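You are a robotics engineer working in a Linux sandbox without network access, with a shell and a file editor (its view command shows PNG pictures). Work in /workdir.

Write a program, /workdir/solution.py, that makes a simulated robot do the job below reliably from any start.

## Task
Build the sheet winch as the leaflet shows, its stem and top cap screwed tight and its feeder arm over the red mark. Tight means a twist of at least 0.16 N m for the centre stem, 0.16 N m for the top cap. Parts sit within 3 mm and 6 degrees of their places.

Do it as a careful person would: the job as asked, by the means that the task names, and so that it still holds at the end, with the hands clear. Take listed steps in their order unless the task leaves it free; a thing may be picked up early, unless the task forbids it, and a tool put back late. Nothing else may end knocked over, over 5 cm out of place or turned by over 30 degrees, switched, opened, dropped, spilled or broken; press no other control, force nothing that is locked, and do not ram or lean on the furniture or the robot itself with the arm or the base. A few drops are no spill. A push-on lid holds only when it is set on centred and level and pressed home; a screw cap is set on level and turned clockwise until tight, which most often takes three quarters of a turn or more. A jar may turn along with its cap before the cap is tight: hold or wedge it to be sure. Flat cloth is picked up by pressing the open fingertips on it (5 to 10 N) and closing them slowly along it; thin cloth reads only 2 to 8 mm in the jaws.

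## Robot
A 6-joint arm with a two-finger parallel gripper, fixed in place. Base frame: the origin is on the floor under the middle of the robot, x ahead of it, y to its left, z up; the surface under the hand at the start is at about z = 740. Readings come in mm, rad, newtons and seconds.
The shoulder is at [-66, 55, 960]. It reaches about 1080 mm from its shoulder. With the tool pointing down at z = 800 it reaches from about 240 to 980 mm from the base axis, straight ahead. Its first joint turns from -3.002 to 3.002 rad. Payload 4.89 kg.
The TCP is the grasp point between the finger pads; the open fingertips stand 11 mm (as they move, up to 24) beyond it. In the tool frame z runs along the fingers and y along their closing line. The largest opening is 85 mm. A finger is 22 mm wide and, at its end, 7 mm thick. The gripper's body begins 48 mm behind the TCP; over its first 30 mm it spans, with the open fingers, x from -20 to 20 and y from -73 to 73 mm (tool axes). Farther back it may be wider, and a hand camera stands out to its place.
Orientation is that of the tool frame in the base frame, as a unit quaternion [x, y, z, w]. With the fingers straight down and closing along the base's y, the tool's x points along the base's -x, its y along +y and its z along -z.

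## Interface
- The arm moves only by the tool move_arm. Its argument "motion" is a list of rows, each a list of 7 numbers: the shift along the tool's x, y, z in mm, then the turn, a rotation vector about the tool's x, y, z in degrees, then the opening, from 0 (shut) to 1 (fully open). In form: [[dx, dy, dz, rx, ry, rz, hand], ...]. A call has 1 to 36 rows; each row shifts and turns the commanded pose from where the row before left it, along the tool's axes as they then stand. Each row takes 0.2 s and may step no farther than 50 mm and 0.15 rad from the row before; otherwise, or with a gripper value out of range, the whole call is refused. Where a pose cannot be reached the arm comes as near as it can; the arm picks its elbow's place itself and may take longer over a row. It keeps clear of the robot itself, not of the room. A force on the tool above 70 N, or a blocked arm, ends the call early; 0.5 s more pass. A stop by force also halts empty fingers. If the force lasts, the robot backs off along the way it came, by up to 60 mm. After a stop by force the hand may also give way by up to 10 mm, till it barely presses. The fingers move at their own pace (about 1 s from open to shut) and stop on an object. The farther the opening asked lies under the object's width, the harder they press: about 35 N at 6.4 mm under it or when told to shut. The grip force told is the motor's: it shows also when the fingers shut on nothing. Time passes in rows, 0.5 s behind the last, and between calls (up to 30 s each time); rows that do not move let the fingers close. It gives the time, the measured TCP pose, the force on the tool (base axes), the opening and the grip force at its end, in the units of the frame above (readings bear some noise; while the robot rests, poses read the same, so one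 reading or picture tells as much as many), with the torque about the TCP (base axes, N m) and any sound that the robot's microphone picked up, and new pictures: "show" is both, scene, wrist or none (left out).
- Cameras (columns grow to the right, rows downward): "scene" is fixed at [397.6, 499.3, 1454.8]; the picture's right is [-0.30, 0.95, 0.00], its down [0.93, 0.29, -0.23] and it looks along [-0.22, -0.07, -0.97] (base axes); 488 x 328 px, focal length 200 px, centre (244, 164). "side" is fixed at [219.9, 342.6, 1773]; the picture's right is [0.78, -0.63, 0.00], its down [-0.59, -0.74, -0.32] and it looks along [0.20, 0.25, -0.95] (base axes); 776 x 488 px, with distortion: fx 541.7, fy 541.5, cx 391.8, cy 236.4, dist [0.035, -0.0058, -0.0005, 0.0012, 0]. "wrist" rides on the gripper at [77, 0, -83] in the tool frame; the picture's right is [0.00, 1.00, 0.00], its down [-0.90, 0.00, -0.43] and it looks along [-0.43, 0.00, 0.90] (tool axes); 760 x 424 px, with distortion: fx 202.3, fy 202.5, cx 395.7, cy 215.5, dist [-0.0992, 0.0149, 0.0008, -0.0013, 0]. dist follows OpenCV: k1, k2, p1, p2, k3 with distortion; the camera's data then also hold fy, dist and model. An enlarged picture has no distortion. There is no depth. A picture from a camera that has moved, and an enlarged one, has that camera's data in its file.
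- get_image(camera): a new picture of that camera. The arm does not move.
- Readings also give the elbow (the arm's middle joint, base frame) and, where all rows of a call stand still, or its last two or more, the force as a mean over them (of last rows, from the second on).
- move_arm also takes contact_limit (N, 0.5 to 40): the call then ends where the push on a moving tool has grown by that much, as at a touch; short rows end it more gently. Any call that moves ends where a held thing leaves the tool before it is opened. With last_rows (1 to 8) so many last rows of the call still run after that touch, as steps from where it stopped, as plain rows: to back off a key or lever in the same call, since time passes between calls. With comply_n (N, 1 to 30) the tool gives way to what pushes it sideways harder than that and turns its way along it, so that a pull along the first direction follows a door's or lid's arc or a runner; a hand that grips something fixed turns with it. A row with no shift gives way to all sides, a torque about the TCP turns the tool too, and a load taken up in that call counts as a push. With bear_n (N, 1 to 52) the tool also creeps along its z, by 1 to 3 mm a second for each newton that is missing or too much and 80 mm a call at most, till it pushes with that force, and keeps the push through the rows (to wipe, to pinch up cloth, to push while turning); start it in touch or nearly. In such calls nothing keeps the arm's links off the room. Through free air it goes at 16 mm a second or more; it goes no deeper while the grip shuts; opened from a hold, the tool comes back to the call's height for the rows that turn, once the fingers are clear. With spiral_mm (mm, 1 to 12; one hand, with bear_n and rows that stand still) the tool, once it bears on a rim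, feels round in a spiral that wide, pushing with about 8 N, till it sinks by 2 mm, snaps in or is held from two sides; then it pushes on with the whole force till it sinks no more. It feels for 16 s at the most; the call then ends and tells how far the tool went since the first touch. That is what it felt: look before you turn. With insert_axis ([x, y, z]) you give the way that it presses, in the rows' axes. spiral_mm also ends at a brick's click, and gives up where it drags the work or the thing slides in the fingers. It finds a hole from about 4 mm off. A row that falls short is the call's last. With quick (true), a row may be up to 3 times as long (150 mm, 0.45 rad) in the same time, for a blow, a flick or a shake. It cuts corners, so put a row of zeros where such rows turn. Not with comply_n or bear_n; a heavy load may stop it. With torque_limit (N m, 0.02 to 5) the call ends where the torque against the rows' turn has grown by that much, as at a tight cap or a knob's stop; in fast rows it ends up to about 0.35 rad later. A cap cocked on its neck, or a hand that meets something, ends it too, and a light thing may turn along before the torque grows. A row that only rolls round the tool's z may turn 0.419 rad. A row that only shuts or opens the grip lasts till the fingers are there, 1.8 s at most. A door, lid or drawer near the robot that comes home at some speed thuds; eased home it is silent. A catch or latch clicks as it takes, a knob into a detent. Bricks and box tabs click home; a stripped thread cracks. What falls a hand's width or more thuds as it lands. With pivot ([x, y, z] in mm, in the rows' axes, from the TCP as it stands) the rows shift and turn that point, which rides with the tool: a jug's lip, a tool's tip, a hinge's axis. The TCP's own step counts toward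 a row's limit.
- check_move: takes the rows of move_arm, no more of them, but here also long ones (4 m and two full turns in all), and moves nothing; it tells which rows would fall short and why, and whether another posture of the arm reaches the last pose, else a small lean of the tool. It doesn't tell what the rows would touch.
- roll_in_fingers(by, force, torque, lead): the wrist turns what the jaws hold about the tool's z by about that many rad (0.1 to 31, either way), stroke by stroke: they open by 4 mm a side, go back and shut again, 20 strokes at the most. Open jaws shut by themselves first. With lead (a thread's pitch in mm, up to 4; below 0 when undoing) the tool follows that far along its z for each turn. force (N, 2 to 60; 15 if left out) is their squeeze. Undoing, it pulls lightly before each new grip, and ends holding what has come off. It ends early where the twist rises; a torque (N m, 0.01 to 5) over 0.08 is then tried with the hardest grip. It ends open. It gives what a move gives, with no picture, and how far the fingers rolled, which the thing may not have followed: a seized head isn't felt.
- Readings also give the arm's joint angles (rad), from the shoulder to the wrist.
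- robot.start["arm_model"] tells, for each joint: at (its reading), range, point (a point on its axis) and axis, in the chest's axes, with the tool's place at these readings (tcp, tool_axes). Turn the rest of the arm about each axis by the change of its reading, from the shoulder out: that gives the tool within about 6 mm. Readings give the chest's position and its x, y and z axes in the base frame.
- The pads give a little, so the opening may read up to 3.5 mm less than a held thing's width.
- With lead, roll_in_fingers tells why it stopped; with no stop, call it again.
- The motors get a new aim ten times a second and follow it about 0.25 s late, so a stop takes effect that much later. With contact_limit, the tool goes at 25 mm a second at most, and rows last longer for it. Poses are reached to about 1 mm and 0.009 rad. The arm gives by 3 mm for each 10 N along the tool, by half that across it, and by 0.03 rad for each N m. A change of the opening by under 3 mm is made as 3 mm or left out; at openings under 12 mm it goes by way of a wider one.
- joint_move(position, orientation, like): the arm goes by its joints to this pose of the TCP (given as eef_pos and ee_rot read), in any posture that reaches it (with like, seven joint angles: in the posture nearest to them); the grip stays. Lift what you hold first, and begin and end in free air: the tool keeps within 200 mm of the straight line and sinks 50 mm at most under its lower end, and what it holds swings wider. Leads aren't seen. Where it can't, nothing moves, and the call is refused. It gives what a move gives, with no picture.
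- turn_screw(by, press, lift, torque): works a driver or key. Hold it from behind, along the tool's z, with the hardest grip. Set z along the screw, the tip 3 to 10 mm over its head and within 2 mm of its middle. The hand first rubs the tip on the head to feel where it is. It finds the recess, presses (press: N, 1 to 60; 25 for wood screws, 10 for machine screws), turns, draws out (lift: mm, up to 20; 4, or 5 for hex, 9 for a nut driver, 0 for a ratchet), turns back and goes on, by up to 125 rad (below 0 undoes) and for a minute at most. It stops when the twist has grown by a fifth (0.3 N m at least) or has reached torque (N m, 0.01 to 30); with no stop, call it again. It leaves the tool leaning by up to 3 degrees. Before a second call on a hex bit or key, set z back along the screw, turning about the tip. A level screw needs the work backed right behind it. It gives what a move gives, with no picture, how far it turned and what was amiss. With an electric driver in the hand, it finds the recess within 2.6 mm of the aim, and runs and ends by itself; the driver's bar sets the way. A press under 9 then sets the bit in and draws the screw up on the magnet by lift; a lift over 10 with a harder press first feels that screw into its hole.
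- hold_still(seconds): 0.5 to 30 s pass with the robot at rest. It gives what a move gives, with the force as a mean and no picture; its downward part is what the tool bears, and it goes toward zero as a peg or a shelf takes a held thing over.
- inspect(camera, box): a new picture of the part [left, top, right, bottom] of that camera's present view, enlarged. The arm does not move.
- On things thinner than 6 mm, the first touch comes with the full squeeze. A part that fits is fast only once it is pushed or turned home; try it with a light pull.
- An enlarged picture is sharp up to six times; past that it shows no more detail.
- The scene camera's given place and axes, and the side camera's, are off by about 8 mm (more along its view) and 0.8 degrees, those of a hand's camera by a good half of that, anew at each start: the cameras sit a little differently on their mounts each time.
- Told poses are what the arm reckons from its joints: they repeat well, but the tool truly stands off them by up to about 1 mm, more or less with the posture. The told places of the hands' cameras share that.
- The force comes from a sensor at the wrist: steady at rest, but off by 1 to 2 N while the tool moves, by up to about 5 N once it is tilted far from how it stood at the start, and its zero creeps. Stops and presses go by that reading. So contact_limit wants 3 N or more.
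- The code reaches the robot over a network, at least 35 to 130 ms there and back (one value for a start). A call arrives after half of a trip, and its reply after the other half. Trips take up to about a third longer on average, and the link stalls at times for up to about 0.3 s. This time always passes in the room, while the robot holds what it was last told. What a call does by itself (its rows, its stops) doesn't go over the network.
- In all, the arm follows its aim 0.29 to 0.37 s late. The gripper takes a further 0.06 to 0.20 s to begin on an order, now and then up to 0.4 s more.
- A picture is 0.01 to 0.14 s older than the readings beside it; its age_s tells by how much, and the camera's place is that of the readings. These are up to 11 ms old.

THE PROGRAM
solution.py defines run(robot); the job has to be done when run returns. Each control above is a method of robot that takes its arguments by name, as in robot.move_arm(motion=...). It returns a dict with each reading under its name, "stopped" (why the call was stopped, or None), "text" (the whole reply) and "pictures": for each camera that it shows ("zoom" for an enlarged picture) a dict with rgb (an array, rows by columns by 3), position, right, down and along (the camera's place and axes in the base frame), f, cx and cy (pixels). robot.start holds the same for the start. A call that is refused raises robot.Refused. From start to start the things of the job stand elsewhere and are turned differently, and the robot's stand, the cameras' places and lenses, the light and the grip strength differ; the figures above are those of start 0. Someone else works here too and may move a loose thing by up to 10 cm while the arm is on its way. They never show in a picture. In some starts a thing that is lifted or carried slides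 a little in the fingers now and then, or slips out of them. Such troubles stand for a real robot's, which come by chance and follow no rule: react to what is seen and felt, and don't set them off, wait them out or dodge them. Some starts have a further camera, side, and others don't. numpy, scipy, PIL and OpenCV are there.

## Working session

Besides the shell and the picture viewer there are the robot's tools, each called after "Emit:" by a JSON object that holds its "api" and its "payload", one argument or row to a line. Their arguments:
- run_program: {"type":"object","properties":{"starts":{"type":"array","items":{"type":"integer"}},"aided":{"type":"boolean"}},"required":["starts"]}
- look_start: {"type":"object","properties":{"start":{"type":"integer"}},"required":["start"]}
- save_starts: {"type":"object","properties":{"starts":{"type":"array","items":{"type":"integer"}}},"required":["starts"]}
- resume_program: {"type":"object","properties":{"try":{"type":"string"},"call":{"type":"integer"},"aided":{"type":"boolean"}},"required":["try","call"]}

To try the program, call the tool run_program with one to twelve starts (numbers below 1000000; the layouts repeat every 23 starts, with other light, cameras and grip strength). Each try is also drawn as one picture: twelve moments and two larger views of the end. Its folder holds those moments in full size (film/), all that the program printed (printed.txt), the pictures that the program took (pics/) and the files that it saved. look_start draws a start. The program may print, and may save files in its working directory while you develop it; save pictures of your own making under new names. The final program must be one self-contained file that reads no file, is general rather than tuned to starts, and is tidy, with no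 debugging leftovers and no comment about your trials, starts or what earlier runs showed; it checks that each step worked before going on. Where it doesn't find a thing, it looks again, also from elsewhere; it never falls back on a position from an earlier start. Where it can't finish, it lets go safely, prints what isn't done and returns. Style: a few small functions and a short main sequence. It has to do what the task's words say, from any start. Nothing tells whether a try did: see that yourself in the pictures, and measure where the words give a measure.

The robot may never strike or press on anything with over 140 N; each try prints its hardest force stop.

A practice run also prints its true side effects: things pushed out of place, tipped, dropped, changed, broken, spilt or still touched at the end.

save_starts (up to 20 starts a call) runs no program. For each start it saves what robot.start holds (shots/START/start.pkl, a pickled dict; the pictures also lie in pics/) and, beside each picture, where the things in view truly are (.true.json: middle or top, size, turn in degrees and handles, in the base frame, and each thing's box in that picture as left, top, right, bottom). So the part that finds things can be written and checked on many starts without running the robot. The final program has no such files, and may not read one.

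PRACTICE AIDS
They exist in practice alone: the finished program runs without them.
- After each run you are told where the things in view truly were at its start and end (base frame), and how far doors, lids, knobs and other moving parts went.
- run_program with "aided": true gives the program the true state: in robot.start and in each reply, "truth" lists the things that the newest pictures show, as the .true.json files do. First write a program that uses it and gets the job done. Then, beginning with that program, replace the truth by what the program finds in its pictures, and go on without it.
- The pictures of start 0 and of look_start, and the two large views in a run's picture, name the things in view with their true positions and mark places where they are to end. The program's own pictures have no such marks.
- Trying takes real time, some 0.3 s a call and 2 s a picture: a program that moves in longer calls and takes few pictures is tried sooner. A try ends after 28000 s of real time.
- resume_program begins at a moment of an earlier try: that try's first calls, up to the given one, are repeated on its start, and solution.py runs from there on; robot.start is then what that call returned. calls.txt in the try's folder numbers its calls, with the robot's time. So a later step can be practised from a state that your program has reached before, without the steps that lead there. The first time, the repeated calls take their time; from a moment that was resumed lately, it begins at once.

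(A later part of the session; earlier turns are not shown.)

```bash
cd /workdir && ls && ls runs | tail -20 && wc -l src/*.py && for s in 0 1 3 4 5 7; do echo "#### $s"; grep -E "READY|TUMBLED|GAVE UP|TROUBLE|NOT DONE|not done" runs/019_start$s/log.txt | cut -c1-200 | head -40; done
```

```text
__pycache__
data
dev
pics
runs
shots
solution.py
src
src_v1
src_v2
start0
016_start5
016_start7
016_start9
017_start0
017_start3
017_start9
018_start1
018_start2
018_start3
018_start4
018_start5
018_start6
018_start7
018_start9
019_start0
019_start1
019_start3
019_start4
019_start5
019_start7
   89 src/a_geom.py
  143 src/b_arm.py
  213 src/c_view.py
  153 src/d_parts.py
  263 src/e_bench.py
  174 src/f_plan.py
  168 src/g_look.py
  190 src/h_work.py
 1393 total
#### 0
[  107   261]   READY drum
[  117   279]   TUMBLED at [ 13.5 792.5 836.3] tilt 83
[  844  1909]   READY drum
[  851  1919] !! TROUBLE the arm was stopped on its way
[  899  1989]   READY drum
[  908  2000]   TUMBLED at [ -9.6 730.5 841.6] tilt 84
#### 1
[  106   258]   READY feeder arm
[  114   269]   TUMBLED at [173.8 643.4 785.8] tilt 74
[  171   382]   READY feeder arm
[  179   395]   TUMBLED at [142.4 645.4 809.1] tilt 89
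[  235   482]   READY feeder arm
[  243   492]   TUMBLED at [234.9 485.  788.7] tilt 71
[  299   574]   READY lower jaw
[  306   580]   TUMBLED at [707.6 270.8 821.1] tilt 70
[  338   620]   READY lower jaw
[  346   630]   TUMBLED at [159.2 634.8 809.9] tilt 72
[  376   671]   READY lower jaw
[  382   680]   TUMBLED at [561.7 328.1 823.2] tilt 70
[  425   743]   READY top cap
[  430   751] !! TROUBLE the arm was stopped on its way
[  470   805]   READY top cap
[  477   816]   TUMBLED at [368.7 339.2 812.1] tilt 75
[  512   870] !! TROUBLE another way
[  554   923]   READY top cap
[  562   934]   TUMBLED at [608.9 320.7 804.7] tilt 96
[  966  1719] !! TROUBLE the top cap was not found
#### 3
[  107   297]   READY main shaft
[  115   309]   TUMBLED at [428.3  59.8 789.9] tilt 76
[  178   449]   READY main shaft
[  187   461]   TUMBLED at [335.6 197.3 774.3] tilt 101
[  245   567]   READY main shaft
[  256   582]   TUMBLED at [225.3 313.5 833.8] tilt 127
[  265   591] !! TROUBLE the arm was stopped on its way
[  293   630]   READY upper jaw
[  300   639]   TUMBLED at [424.7 173.6 810.8] tilt 75
[  326   676]   READY upper jaw
[  332   685]   TUMBLED at [371.2 168.2 799.3] tilt 76
[  364   726]   READY upper jaw
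[  371   737]   TUMBLED at [262.9 288.1 819.7] tilt 86
[  382   750] !! TROUBLE the arm was stopped on its way
[  443   862]   READY drum
[  456   881]   TUMBLED at [336.8 285.2 831.6] tilt 83
[  521  1028] !! TROUBLE the fingers did not get hold of the drum
[  664  1467] !! TROUBLE the fingers did not get hold of the drum
[  773  1722] !! TROUBLE another way
[  781  1737] !! TROUBLE the arm was stopped on its way
[  818  1801]   READY drum
[  826  1812]   TUMBLED at [452.1  65.6 840.7] tilt 72
[  847  1845] !! TROUBLE the drum is not where it was
[  880  1894]   READY drum
[  890  1907]   TUMBLED at [433.9 125.4 847.9] tilt 74
[ 1021  2165] !! TROUBLE the arm was stopped on its way
[ 1029  2173] !! TROUBLE the arm was stopped on its way
[ 1038  2183] !! TROUBLE the arm was stopped on its way
[ 1044  2191] !! TROUBLE the arm was stopped on its way
[ 1050  2198] !! TROUBLE the arm was stopped on its way
[ 1056  2206] !! TROUBLE the arm was stopped on its way
[ 1062  2214] !! TROUBLE the arm was stopped on its way
[ 1062  2214] GAVE UP main shaft
[ 1069  2223] !! TROUBLE the arm was stopped on its way
[ 1075  2231] !! TROUBLE the arm was stopped on its way
[ 1076  2233] !! TROUBLE the arm was stopped on its way
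[ 1078  2235] !! TROUBLE the arm was stopped on its way
[ 1080  2237] !! TROUBLE the arm was stopped on its way
[ 1081  2239] !! TROUBLE the arm was stopped on its way
[ 1082  2241] !! TROUBLE the arm was stopped on its way
#### 4
[  111   298]   READY top cap
[  118   309]   TUMBLED at [423.1 199.9 810.7] tilt 73
[  148   368]   READY top cap
[  160   390]   TUMBLED at [620.7 242.5 813.8] tilt 72
[  199   451]   READY top cap
[  206   464]   TUMBLED at [611.6 267.8 798. ] tilt 102
[  248   529]   READY upper jaw
[  254   539]   TUMBLED at [490.5 230.1 817.1] tilt 81
[  284   583]   READY upper jaw
[  291   592]   TUMBLED at [248.8 412.1 801.8] tilt 75
[  322   634]   READY upper jaw
[  328   644]   TUMBLED at [226.8 448.7 793.9] tilt 77
[  371   707]   READY bearing
[  384   727]   TUMBLED at [571.7 281.7 793.7] tilt 81
[  416   780]   READY bearing
[  423   789]   TUMBLED at [325.3 365.8 779. ] tilt 71
[  460   837]   READY bearing
[  470   853]   TUMBLED at [251.1 399.3 810.1] tilt 99
[  514   925]   READY top cap
[  523   939]   TUMBLED at [200.2 528.2 811. ] tilt 75
[  557   997] !! TROUBLE another way
[  598  1058]   READY top cap
[  606  1068]   TUMBLED at [581.6 215.3 808.7] tilt 112
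[  639  1114] !! TROUBLE another way
[  678  1177]   READY top cap
[  687  1191]   TUMBLED at [448.1 245.3 802.2] tilt 125
[  728  1259]   READY upper jaw
[  734  1268]   TUMBLED at [141.3 554.1 814.4] tilt 74
[  762  1319]   READY upper jaw
[  769  1329]   TUMBLED at [306.6 367.4 791.2] tilt 81
[  801  1377]   READY upper jaw
[  808  1387]   TUMBLED at [134.4 582.3 818.8] tilt 70
[  845  1443]   READY bearing
[  852  1455]   TUMBLED at [245.6 466.  809.9] tilt 80
[  881  1497]   READY bearing
[  890  1509]   TUMBLED at [173.4 466.8 790.4] tilt 80
[  927  1548]   READY bearing
[  935  1556]   TUMBLED at [317.7 351.1 799.7] tilt 109
[  975  1600] !! TROUBLE another way
[ 1006  1640] !! TROUBLE another way
#### 5
[  102   282] !! TROUBLE the arm was stopped on its way
[  131   324] !! TROUBLE another way
[  168   391]   READY lower jaw
[  174   400]   TUMBLED at [390.3 459.2 822.3] tilt 71
[  206   452]   READY lower jaw
[  215   464]   TUMBLED at [405.8 466.5 813.3] tilt 77
[  236   499] !! TROUBLE the lower jaw is not where it was
[  286   578] !! TROUBLE the arm was stopped on its way
[  536  1032] !! TROUBLE the lower jaw was not found
[  786  1514] !! TROUBLE the lower jaw was not found
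[  816  1550]   READY feeder arm
[  823  1557]   TUMBLED at [473.4 306.8 809.9] tilt 70
[  870  1621] !! TROUBLE the arm was stopped on its way
[  926  1706]   READY feeder arm
[  933  1714]   TUMBLED at [-31.9 658.4 801.1] tilt 83
[  986  1811]   READY feeder arm
[  993  1819]   TUMBLED at [400.9 337.  782.5] tilt 74
[ 1044  1893]   READY red spacer
[ 1051  1901]   TUMBLED at [350.5 380.  806. ] tilt 75
[ 1120  1993]   READY red spacer
[ 1128  2004]   TUMBLED at [ 33.4 670.5 791.6] tilt 117
[ 1163  2050]   READY red spacer
[ 1170  2060]   TUMBLED at [176.5 628.4 800.3] tilt 82
#### 7
[  110   288]   READY upper jaw
[  116   300]   TUMBLED at [622.  222.5 809.6] tilt 73
[  134   330] !! TROUBLE the upper jaw is not where it was
[  184   437]   READY upper jaw
[  192   449]   TUMBLED at [677.5 274.3 816.6] tilt 79
[  225   501]   READY upper jaw
[  236   518]   TUMBLED at [143.4 540.7 810.3] tilt 72
[  280   579]   READY top cap
[  287   588]   TUMBLED at [609.9 220.5 793.6] tilt 70
[  319   635]   READY top cap
[  329   650]   TUMBLED at [472.5 143.4 796.5] tilt 127
[  360   700] !! TROUBLE another way
[  405   762]   READY top cap
[  412   773]   TUMBLED at [579. 421. 788.] tilt 85
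[  457   841]   READY main shaft
[  466   854]   TUMBLED at [305.  384.8 788.1] tilt 71
[  513   926]   READY main shaft
[  523   939]   TUMBLED at [217.2 666.8 770. ] tilt 95
[  567  1020]   READY main shaft
[  576  1033]   TUMBLED at [233.9 660.6 795.8] tilt 106
[  578  1035] !! TROUBLE the arm was stopped on its way
[  579  1036] !! TROUBLE the arm was stopped on its way
[  580  1039] !! TROUBLE the arm was stopped on its way
[  581  1041] !! TROUBLE the arm was stopped on its way
[  583  1043] !! TROUBLE the arm was stopped on its way
[  584  1045] !! TROUBLE the arm was stopped on its way
[  585  1047] !! TROUBLE the arm was stopped on its way
[  586  1049] !! TROUBLE the arm was stopped on its way
[  586  1049] GAVE UP upper jaw
[  587  1052] !! TROUBLE the arm was stopped on its way
[  588  1053] !! TROUBLE the arm was stopped on its way
[  590  1055] !! TROUBLE the arm was stopped on its way
[  591  1057] !! TROUBLE the arm was stopped on its way
[  592  1059] !! TROUBLE the arm was stopped on its way
[  593  1060] !! TROUBLE the arm was stopped on its way
[  594  1062] !! TROUBLE the arm was stopped on its way
[  595  1063] !! TROUBLE the arm was stopped on its way
[  595  1063] GAVE UP top cap
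[  597  1065] !! TROUBLE the arm was stopped on its way
[  598  1067] !! TROUBLE the arm was stopped on its way
```

```bash
cd /workdir && cat src/a_geom.py src/b_arm.py src/c_view.py
```

```text
"""Builds the sheet winch with the wrist camera and the force sensor.

Lengths are in mm, angles in rad. A pose is a 4 x 4 matrix in the base frame.
A part's frame has its origin in the middle of its underside and z along its axis.
"""
import cv2
import numpy as np
from scipy.optimize import least_squares, linear_sum_assignment
from scipy.spatial import cKDTree
from scipy.spatial.transform import Rotation

TABLE = 740.0
UP = np.array([0.0, 0.0, 1.0])
FAR = 5000.0
GLEAM = 0.7
RAY = np.geomspace(1, 120, 30)


class Trouble(Exception):
    """A step did not work."""


# ---------------------------------------------------------------- geometry

def unit(v):
    return v / np.maximum(np.linalg.norm(v, axis=-1, keepdims=True), 1e-9)


def heading(angle):
    return np.stack([np.cos(angle), np.sin(angle), np.zeros_like(angle)], -1)


def apart(first, second):
    """The level distance between points."""
    return np.linalg.norm((first - second)[..., :2], axis=-1)


def pose(shift=(0, 0, 0), turn=(0, 0, 0)):
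    matrix = np.eye(4)
    matrix[:3, :3] = Rotation.from_rotvec(turn).as_matrix()
    matrix[:3, 3] = shift
    return matrix


def raised(frame, height):
    return pose(height * UP) @ frame


def carry(frame, points):
    """Points given in a frame, or in a stack of frames, in the frame's parent."""
    return points @ np.swapaxes(frame[..., :3, :3], -1, -2) + frame[..., None, :3, 3]


def step_between(first, second):
    """Shift and rotation vector that lead from one pose to the next, in the first one's axes."""
    step = np.linalg.inv(first) @ second
    return step[:3, 3], Rotation.from_matrix(step[:3, :3]).as_rotvec()


def circle(radius, height, centre=(0, 0)):
    count = int(np.clip(4 * radius, 32, 72))
    return radius * heading(np.linspace(0, 2 * np.pi, count + 1)) + [*centre, height]


def line(first, last, spacing=2.5):
    count = int(np.linalg.norm(np.subtract(last, first)) / spacing) + 2
    return np.linspace(first, last, count)


def pieces_of(points):
    return np.stack([points[:-1], points[1:]], 1)


def normals(points, slope):
    """The normals of a turned surface at its points, from the normal of its section."""
    return unit(points * [1, 1, 0]) * slope[0] + slope[1] * UP


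def box_edges(low, high):
    corners = [np.where(choice, high, low) for choice in np.ndindex(2, 2, 2)]
    return [line(a, b, 2) for a in corners for b in corners if (a != b).sum() == 1 and (a <= b).all()]


def grid(centre, half, cell):
    """Points of a level square, rows along y and columns along x."""
    marks = np.arange(-half, half + cell / 2, cell)
    return np.dstack([*np.meshgrid(marks, marks), np.zeros((len(marks),) * 2)]) + centre


# ---------------------------------------------------------------- the arm

FULL_STRETCH = 808.0
ROLL_LIMIT = 2.95


def linkage(tool):
    """For tool poses: the wrist's place, the last link's direction and the arm plane's normal."""
    wrist = tool[..., :3, 3] - 242 * tool[..., :3, 2]
    x, y = wrist[..., 0] - 60, wrist[..., 1]
    side = heading(np.arctan2(y, x) + np.arccos(np.minimum(134 / np.hypot(x, y), 1)))
    return wrist, unit(np.cross(tool[..., :3, 2], side)), side


def stretch(tool):
    wrist, link, side = linkage(tool)
    return np.linalg.norm(wrist - 100 * link - 134 * side - [60, 0, 960], axis=-1)


def roll(tool):
    """The last joint's angle: zero with the camera toward the robot."""
    link = linkage(tool)[1]
    return np.arctan2((link * tool[..., :3, 1]).sum(-1), -(link * tool[..., :3, 0]).sum(-1))


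def reachable(tool):
    return (260 < stretch(tool)) & (stretch(tool) < FULL_STRETCH) & (abs(roll(tool)) < ROLL_LIMIT)


def tool_pose(point, along, angle):
    """The tool pose with this direction and roll, drawn in toward the robot if out of reach."""
    tool = pose(point)
    tool[:3, 2] = unit(along)
    for _ in range(4):
        _, link, side = linkage(tool)
        tool[:3, 0], tool[:3, 1] = -link, np.cross(link, tool[:3, 2])
        tool[:3, 3] -= max(stretch(tool) - FULL_STRETCH, 0) * np.cross(side, UP)
    return tool @ pose(turn=angle * UP)


def facing(point, direction):
    """The tool pointing down, with the camera as nearly in this direction from it as the wrist allows."""
    tool = pose(point)
    tool[:3, :3] = np.column_stack([direction, np.cross(-UP, direction), -UP])
    return tool_pose(point, -UP, np.clip(roll(tool), -ROLL_LIMIT, ROLL_LIMIT))


def at_height(tool, height):
    return tool_pose([*tool[:2, 3], height], tool[:3, 2], roll(tool))


def path(first, last, step=45.0):
    """Poses along a straight line, close enough together to be rows of a move."""
    ends = [np.r_[tool[:3, 3], tool[:3, 2], roll(tool)] for tool in (first, last)]
    count = 1
    while True:
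        tools = [tool_pose(v[:3], v[3:6], v[6]) for v in np.linspace(*ends, count + 1)[1:-1]] + [last]
        steps = np.linalg.norm([step_between(a, b) for a, b in zip([first] + tools, tools)], axis=2)
        excess = (steps / [step, 0.14]).max()
        if excess <= 1:
            return tools
        if count > 300:
            raise Trouble("the arm has no way to its next pose")
        count = int(np.ceil(count * excess))


def tip_depth(opening):
    """How far the fingertips stand beyond the TCP."""
    return np.interp(opening, [25, 35, 45, 55, 65, 75, 85], [24.4, 23.4, 22, 20.3, 17.8, 14.9, 11.2])


class Arm:
    """The robot, with its commanded pose (aim) and its measured pose (tool)."""

    def __init__(self, robot):
        self.robot = robot
        self.read(robot.start)
        self.aim, self.opening = self.tool, min(self.width, 85.0)
        self.mount, self.load = np.zeros(6), None
        self.lens = View(robot.start["pictures"]["wrist"], self.mount, self.tool)

    def read(self, reply):
        self.tool = pose(reply["eef_pos"], Rotation.from_quat(reply["ee_rot"]).as_rotvec())
        self.width, self.force, self.time = reply["gripper_width"], np.array(reply["ft_force"]), reply["time"]
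        return reply["stopped"]

    def follow(self, tools, **options):
        """Runs through the poses and comes to rest. Tells whether something stopped the arm."""
        tools = list(tools) + [tools[-1]] * (not options)
        steps = [step_between(a, b) for a, b in zip([self.aim] + tools, tools)]
        rows = [[*shift.tolist(), *np.degrees(turn).tolist(), self.opening / 85] for shift, turn in steps]
        for first in range(0, len(rows), 36):
            stopped = self.read(self.robot.move_arm(motion=rows[first:first + 36], **options))
            self.aim = tools[:first + 36][-1]
            if stopped or np.linalg.norm((self.aim - self.tool)[:3, 3]) > 15:
                self.aim = self.tool
                return True
        return False

    def go(self, *goals, step=45.0):
        tools = [tool for a, b in zip((self.aim,) + goals, goals) for tool in path(a, b, step)]
        if self.follow(tools):
            raise Trouble("the arm was stopped on its way")

    def feel(self, shift, force=5.0, step=4.0):
        """Moves gently by the shift. Tells whether it touched something."""
        start = self.aim
        touched = self.follow(path(start, pose(shift) @ start, step), contact_limit=force)
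        if touched:
            self.aim = pose(unit(shift) * (unit(shift) @ (self.tool - start)[:3, 3])) @ start
        return touched

    def settle(self, goal, point):
        """Goes to the goal and takes out the error that the readings show at a point of the tool frame."""
        self.go(goal)
        for _ in range(4):
            shift, turn = carry(goal - self.tool, point[None])[0], step_between(self.tool, goal)[1]
            if np.hypot(*shift[:2]) < 0.45 and abs(shift[2]) < 1 and np.linalg.norm(turn) < 0.012:
                break
            if np.linalg.norm(turn) >= 0.012:
                self.go(self.aim @ pose(step_between(self.tool, goal)[0], turn))
            else:
                self.go(pose(0.7 * shift) @ self.aim)
            self.aim = goal

    def holds(self):
        return self.width > self.opening + 4

    def grip(self, opening):
        self.opening = float(np.clip(opening, 0, 85))
        self.read(self.robot.move_arm(motion=[[0, 0, 0, 0, 0, 0, self.opening / 85]]))

    def look(self, point, span):
        """An enlarged wrist picture that shows about span mm all round the point."""
        local = carry(self.lens.tool @ np.linalg.inv(self.tool), np.array([point]))
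        size = np.array(self.lens.rgb.shape[1::-1])
        zoom = np.clip(size[1] * np.linalg.norm(local - self.lens.eye) / (2 * span * self.lens.focal), 1, 6)
        half = size / zoom / 2
        middle = np.clip(self.lens.project(local)[0], half, size - half)
        box = [int(v) for v in (*(middle - half), *(middle + half))]
        return View(self.robot.inspect(camera="wrist", box=box)["pictures"]["zoom"], self.mount, self.tool, point)


# ---------------------------------------------------------------- pictures

def edge_field(rgb):
    """Per pixel: the edge direction as a doubled angle (two numbers), and the squared contrast."""
    smooth = cv2.GaussianBlur(rgb, (0, 0), 1.0)
    gx, gy = (cv2.Sobel(smooth, cv2.CV_32F, *order, scale=1 / 8) for order in ((1, 0), (0, 1)))
    xx, xy, yy = (cv2.transform(a * b, np.ones((1, 3))) for a, b in ((gx, gx), (gx, gy), (gy, gy)))
    return np.dstack([xx - yy, 2 * xy, xx + yy])


def doubled(vectors):
    x, y = np.moveaxis(unit(vectors), -1, 0)
    return np.stack([x * x - y * y, 2 * x * y], -1)


def sample(image, pixels):
    return cv2.remap(image, pixels.astype(np.float32), None, cv2.INTER_LINEAR, borderMode=cv2.BORDER_REPLICATE)


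class View:
    """A wrist picture, with the camera's told pose and a correction (mount) to it."""

    def __init__(self, picture, mount, tool, target=None):
        axes = np.array([picture["right"], picture["down"], picture["along"]]).T
        self.told = pose(picture["position"], Rotation.from_matrix(axes).as_rotvec())
        self.eye, self.mount, self.tool, self.target = self.told[:3, 3], mount, tool, target
        self.focal, self.centre = picture["f"], np.array([picture["cx"], picture["cy"]])
        self.bend = picture.get("dist")
        self.rgb = np.asarray(picture["rgb"], np.float32)
        self.smooth, self.edges = cv2.GaussianBlur(self.rgb, (0, 0), 1.0), edge_field(self.rgb)
        self.grain = max(np.sqrt(np.median(self.edges[..., 2])), 0.3)
        self.depth = np.full(self.rgb.shape[:2], FAR, np.float32)

    def project(self, points):
        camera = self.told @ pose(self.mount[:3], self.mount[3:])
        local = (points - camera[:3, 3]) @ camera[:3, :3]
        flat = np.clip(local[..., :2] / np.maximum(local[..., 2:], 1), -4, 4)
        if self.bend is not None:
            squared = (flat ** 2).sum(-1, keepdims=True)
            flat = flat * (1 + self.bend[0] * squared + self.bend[1] * squared ** 2)
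        return self.centre + self.focal * flat

    def shows(self, points):
        column, row = np.moveaxis(self.project(points), -1, 0)
        return (2 < column) & (column < self.rgb.shape[1] - 3) & (2 < row) & (row < self.rgb.shape[0] - 3)

    def colours(self, points):
        return sample(self.smooth, self.project(points))

    def onto(self, level, points):
        """Where the lines of sight through the points meet a level plane."""
        return self.eye + (points - self.eye) * (level - self.eye[2]) / (points - self.eye)[..., 2:]

    def cover(self, cloud):
        """Notes how far away known things are in each pixel."""
        cloud = cloud[self.shows(cloud)]
        self.depth[:] = FAR
        columns, rows = self.project(cloud).round().astype(int).T
        np.minimum.at(self.depth, (rows, columns), np.linalg.norm(cloud - self.eye, axis=1))
        size = int(3 * self.focal / np.linalg.norm(self.target - self.eye))
        self.depth = cv2.erode(self.depth, cv2.getStructuringElement(cv2.MORPH_ELLIPSE, (2 * size + 1,) * 2))

    def hides(self, points):
        return sample(self.depth, self.project(points)[None].round())[0] < np.linalg.norm(points - self.eye, axis=1) - 5


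class Shape:
    """A turned part: its section as (radius, height) corners, further edges as polylines, and boxes on it.

    Steel mirrors the table wherever it doesn't face up, and shows hardly any edges there.
    """

    def __init__(self, section, lines=(), boxes=(), steel=False):
        self.section, self.boxes, self.steel = np.array(section, float), np.array(boxes, float), steel
        self.radius, self.height = self.section.max(0)
        self.floor = self.section[:, 1].min()
        self.sides = list(zip(self.section, np.roll(self.section, -1, 0)))
        self.slopes = [unit(b - a)[::-1] * [1, -1] for a, b in self.sides]
        lines = list(lines) + [edge for low, high in self.boxes for edge in box_edges(low, high)]
        rims = [(circle(*corner), (self.slopes[k - 1], self.slopes[k])) for k, corner in enumerate(self.section) if corner[0]]
        rims += [(points, ((0, 1), (0, -1))) for points in lines]
        self.pieces = np.concatenate([pieces_of(points) for points, _ in rims])
        self.faces = np.concatenate([np.stack([normals(points[1:], slope) for slope in pair], 1) for points, pair in rims])
        self.cloud = np.concatenate([circle(*rim) for a, b in self.sides if a[0] or b[0] for rim in line(a, b, 5)] + lines)
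        self.solid = np.zeros((700, 400), np.uint8)
        cv2.fillPoly(self.solid, [np.int32(np.round(4 * (self.section - [0, self.floor - 1])))], 1)
        self.solid = cv2.erode(self.solid, np.ones((3, 3)))

    def contains(self, points):
        rows = np.clip(4 * (points[..., 2] - self.floor + 1), 0, 699).round().astype(int)
        columns = np.clip(4 * np.hypot(points[..., 0], points[..., 1]), 0, 399).round().astype(int)
        inside = self.solid[rows, columns] > 0
        for low, high in self.boxes:
            inside |= ((low + 0.25 < points) & (points < high - 0.25)).all(-1)
        return inside

    def in_sight(self, points, eye):
        """Which of its points the part itself does not hide from an eye, all in the part's frame."""
        return ~self.contains(points[:, None] + unit(eye - points)[:, None] * RAY[:, None]).any(1)

    def edges(self, frame, eye):
        """The short edge pieces that an eye sees, in the part's frame, and how much each one counts."""
        eye = carry(np.linalg.inv(frame), eye[None])[0]
        bright = unit(unit(eye) + frame[2, :3])
        pieces, weights = [self.pieces], [np.where(self.steel & ((self.faces @ bright).max(1) < 0.8), 0.2, 1)]
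        for (r0, z0), (r1, z1) in self.sides:
            if r0 == r1 and z1 - z0 > 3 and np.hypot(*eye[:2]) > 2 * r0:
                outline = np.arctan2(eye[1], eye[0]), np.arccos(r0 / np.hypot(*eye[:2])), 0.2 if self.steel else 1
                gleam = np.arctan2(bright[1], bright[0]), GLEAM, 1
                for middle, spread, weight in (outline, gleam)[:1 + (self.steel and abs(bright[2]) < 0.5)]:
                    for foot in r0 * heading(np.array([middle - spread, middle + spread])):
                        pieces.append(pieces_of(line(foot + z0 * UP, foot + z1 * UP)))
                        weights.append(np.full(len(pieces[-1]), weight))
        pieces = np.concatenate(pieces)
        weights = np.concatenate(weights) * np.linalg.norm(np.cross(pieces[:, 1] - pieces[:, 0], unit(eye)), axis=1)
        seen = self.in_sight(pieces.mean(1), eye)
        return pieces[seen], weights[seen] / weights[seen].sum()


def edge_offsets(view, ends, window):
    """For edge pieces in pixels: their normals, and how far along these the picture has an edge."""
    across = unit(ends[:, 1] - ends[:, 0])[:, ::-1] * [1, -1]
    marks = np.linspace(-2, 2, 41) * window
    field = sample(view.edges, ends.mean(1)[:, None] + marks[:, None] * across[:, None])
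    contrast = np.sqrt(np.maximum((field[..., :2] * doubled(across)[:, None]).sum(-1), 0))
    inner = contrast[:, 1:-1]
    peaks = (inner >= contrast[:, :-2]) & (inner > contrast[:, 2:]) & (inner > 3 * view.grain)
    merit = peaks * np.sqrt(inner) * np.exp(-0.5 * (marks[1:-1] / window) ** 2)
    return across, np.where(merit.max(1) > 0, marks[1:-1][merit.argmax(1)], FAR)


def refine(shape, frame, views, doubt, windows=(2.0, 1.0, 1.0, 0.5, 0.5), axes=np.eye(3)):
    """Fits a shape's edges to pictures. Gives its pose and the share of its edges that were found.

    doubt says how far the pose may be off, along and about the axes; where it is 0, it stays.
    """
    basis = np.diag(doubt)[np.array(doubt) > 0]
    middle = carry(frame, np.array([shape.height / 2 * UP]))[0]

    def moved(state):
        change = state @ basis
        return pose(middle + axes @ change[:3], axes @ change[3:]) @ pose(-middle) @ frame

    state = np.zeros(len(basis))
    for window in windows:
        slopes, gaps, edges = [np.eye(len(basis))], [-state], []
        frames = [moved(state + nudge) for nudge in 0.01 * np.eye(len(basis) + 1, len(basis), -1)]
        for view in views:
            pieces, shares = shape.edges(frames[0], view.eye)
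            starts = carry(frames[0], pieces[:, 0])
            ends = view.project(carry(np.array(frames)[:, None], pieces))
            scale = view.focal / np.linalg.norm(view.eye - middle)
            width = max(window * scale, 1.2)
            across, offsets = edge_offsets(view, ends[0], width)
            hidden = view.hides(starts)
            offsets[hidden | ~view.shows(starts)] = FAR
            weights = (offsets < FAR) * np.sqrt(shares * len(shares) / (1 + (2 * offsets / width) ** 2)) / width
            slopes.append((((ends[1:] - ends[0]).mean(2) * across).sum(-1) * weights).T / 0.01)
            gaps.append(offsets * weights)
            edges.append((across, shares * ~hidden / max(shares @ ~hidden, 0.4), abs(offsets) < max(0.3 * scale, 1.0)))
        state = state + np.linalg.lstsq(np.concatenate(slopes), np.concatenate(gaps), rcond=None)[0]
    across, due, found = (np.concatenate(column) for column in zip(*edges))
    return moved(state), found_share(across, due / len(views), found)


def found_share(across, due, found):
    """The share of the edges that were found, less if they all run the same way."""
    spreads = [np.linalg.det((across.T * weights) @ across) + 1e-9 for weights in (due * found, due)]
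    return min(due @ found, np.sqrt(spreads[0] / spreads[1]) * due.sum())


class Plan:
    """A picture redrawn on a level square, in which patterns of edges and coloured spots are looked for."""

    def __init__(self, view, middle, half, cell, has_colour):
        self.points, self.cell = grid(middle, half, cell), cell
        rgb, shown = view.colours(self.points), view.shows(self.points)
        field = edge_field(rgb)
        self.field = field[..., :2] / (field[..., 2:] + (3 * view.grain) ** 2) * shown[..., None]
        self.coloured = (has_colour(rgb) & shown).astype(np.float32)

    def correlate(self, image, points, weights):
        cells = np.round(points[:, :2] / self.cell).astype(int)
        size = abs(cells).max()
        kernel = np.zeros((2 * size + 1, 2 * size + 1), np.float32)
        np.add.at(kernel, tuple(cells.T[::-1] + size), weights)
        return cv2.filter2D(image, -1, kernel, borderType=cv2.BORDER_CONSTANT)

    def fit(self, pieces, shares, spots):
        """How well a pattern fits when it is shifted to each of the points."""
        across = -doubled((pieces[:, 1] - pieces[:, 0])[:, :2]) * shares[:, None] / max(shares.sum(), 1e-9)
        edges = sum(self.correlate(self.field[..., k], pieces.mean(1), across[:, k]) for k in (0, 1))
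        return edges * self.correlate(self.coloured, spots, 1 / len(spots)) ** 2


def peaks(image, least, most):
    """The places of an image's highest peaks."""
    places = np.argwhere((image == cv2.dilate(image, np.ones((11, 11)))) & (image > least))
    return sorted(map(tuple, places), key=lambda place: -image[place])[:most]


def match(view, patterns, has_colour, half, cell):
    """Where level patterns of (edge pieces, their shares, coloured spots) fit a picture: shifts and pattern numbers."""
    plan = Plan(view, view.onto(patterns[0][2][:, 2].mean(), view.target), half, cell, has_colour)
    if plan.coloured.sum() * cell ** 2 < 30:
        return []
    left, top, width, height = cv2.boundingRect(cv2.dilate(np.uint8(plan.coloured), np.ones((15, 15))))
    crop = np.s_[top:top + height, left:left + width]
    plan.points, plan.field, plan.coloured = plan.points[crop], plan.field[crop], plan.coloured[crop]
    fits = np.array([plan.fit(*pattern) for pattern in patterns])
    return [(plan.points[peak] * [1, 1, 0], fits[:, peak[0], peak[1]].argmax()) for peak in peaks(fits.max(0), 0.2, 6)]
```

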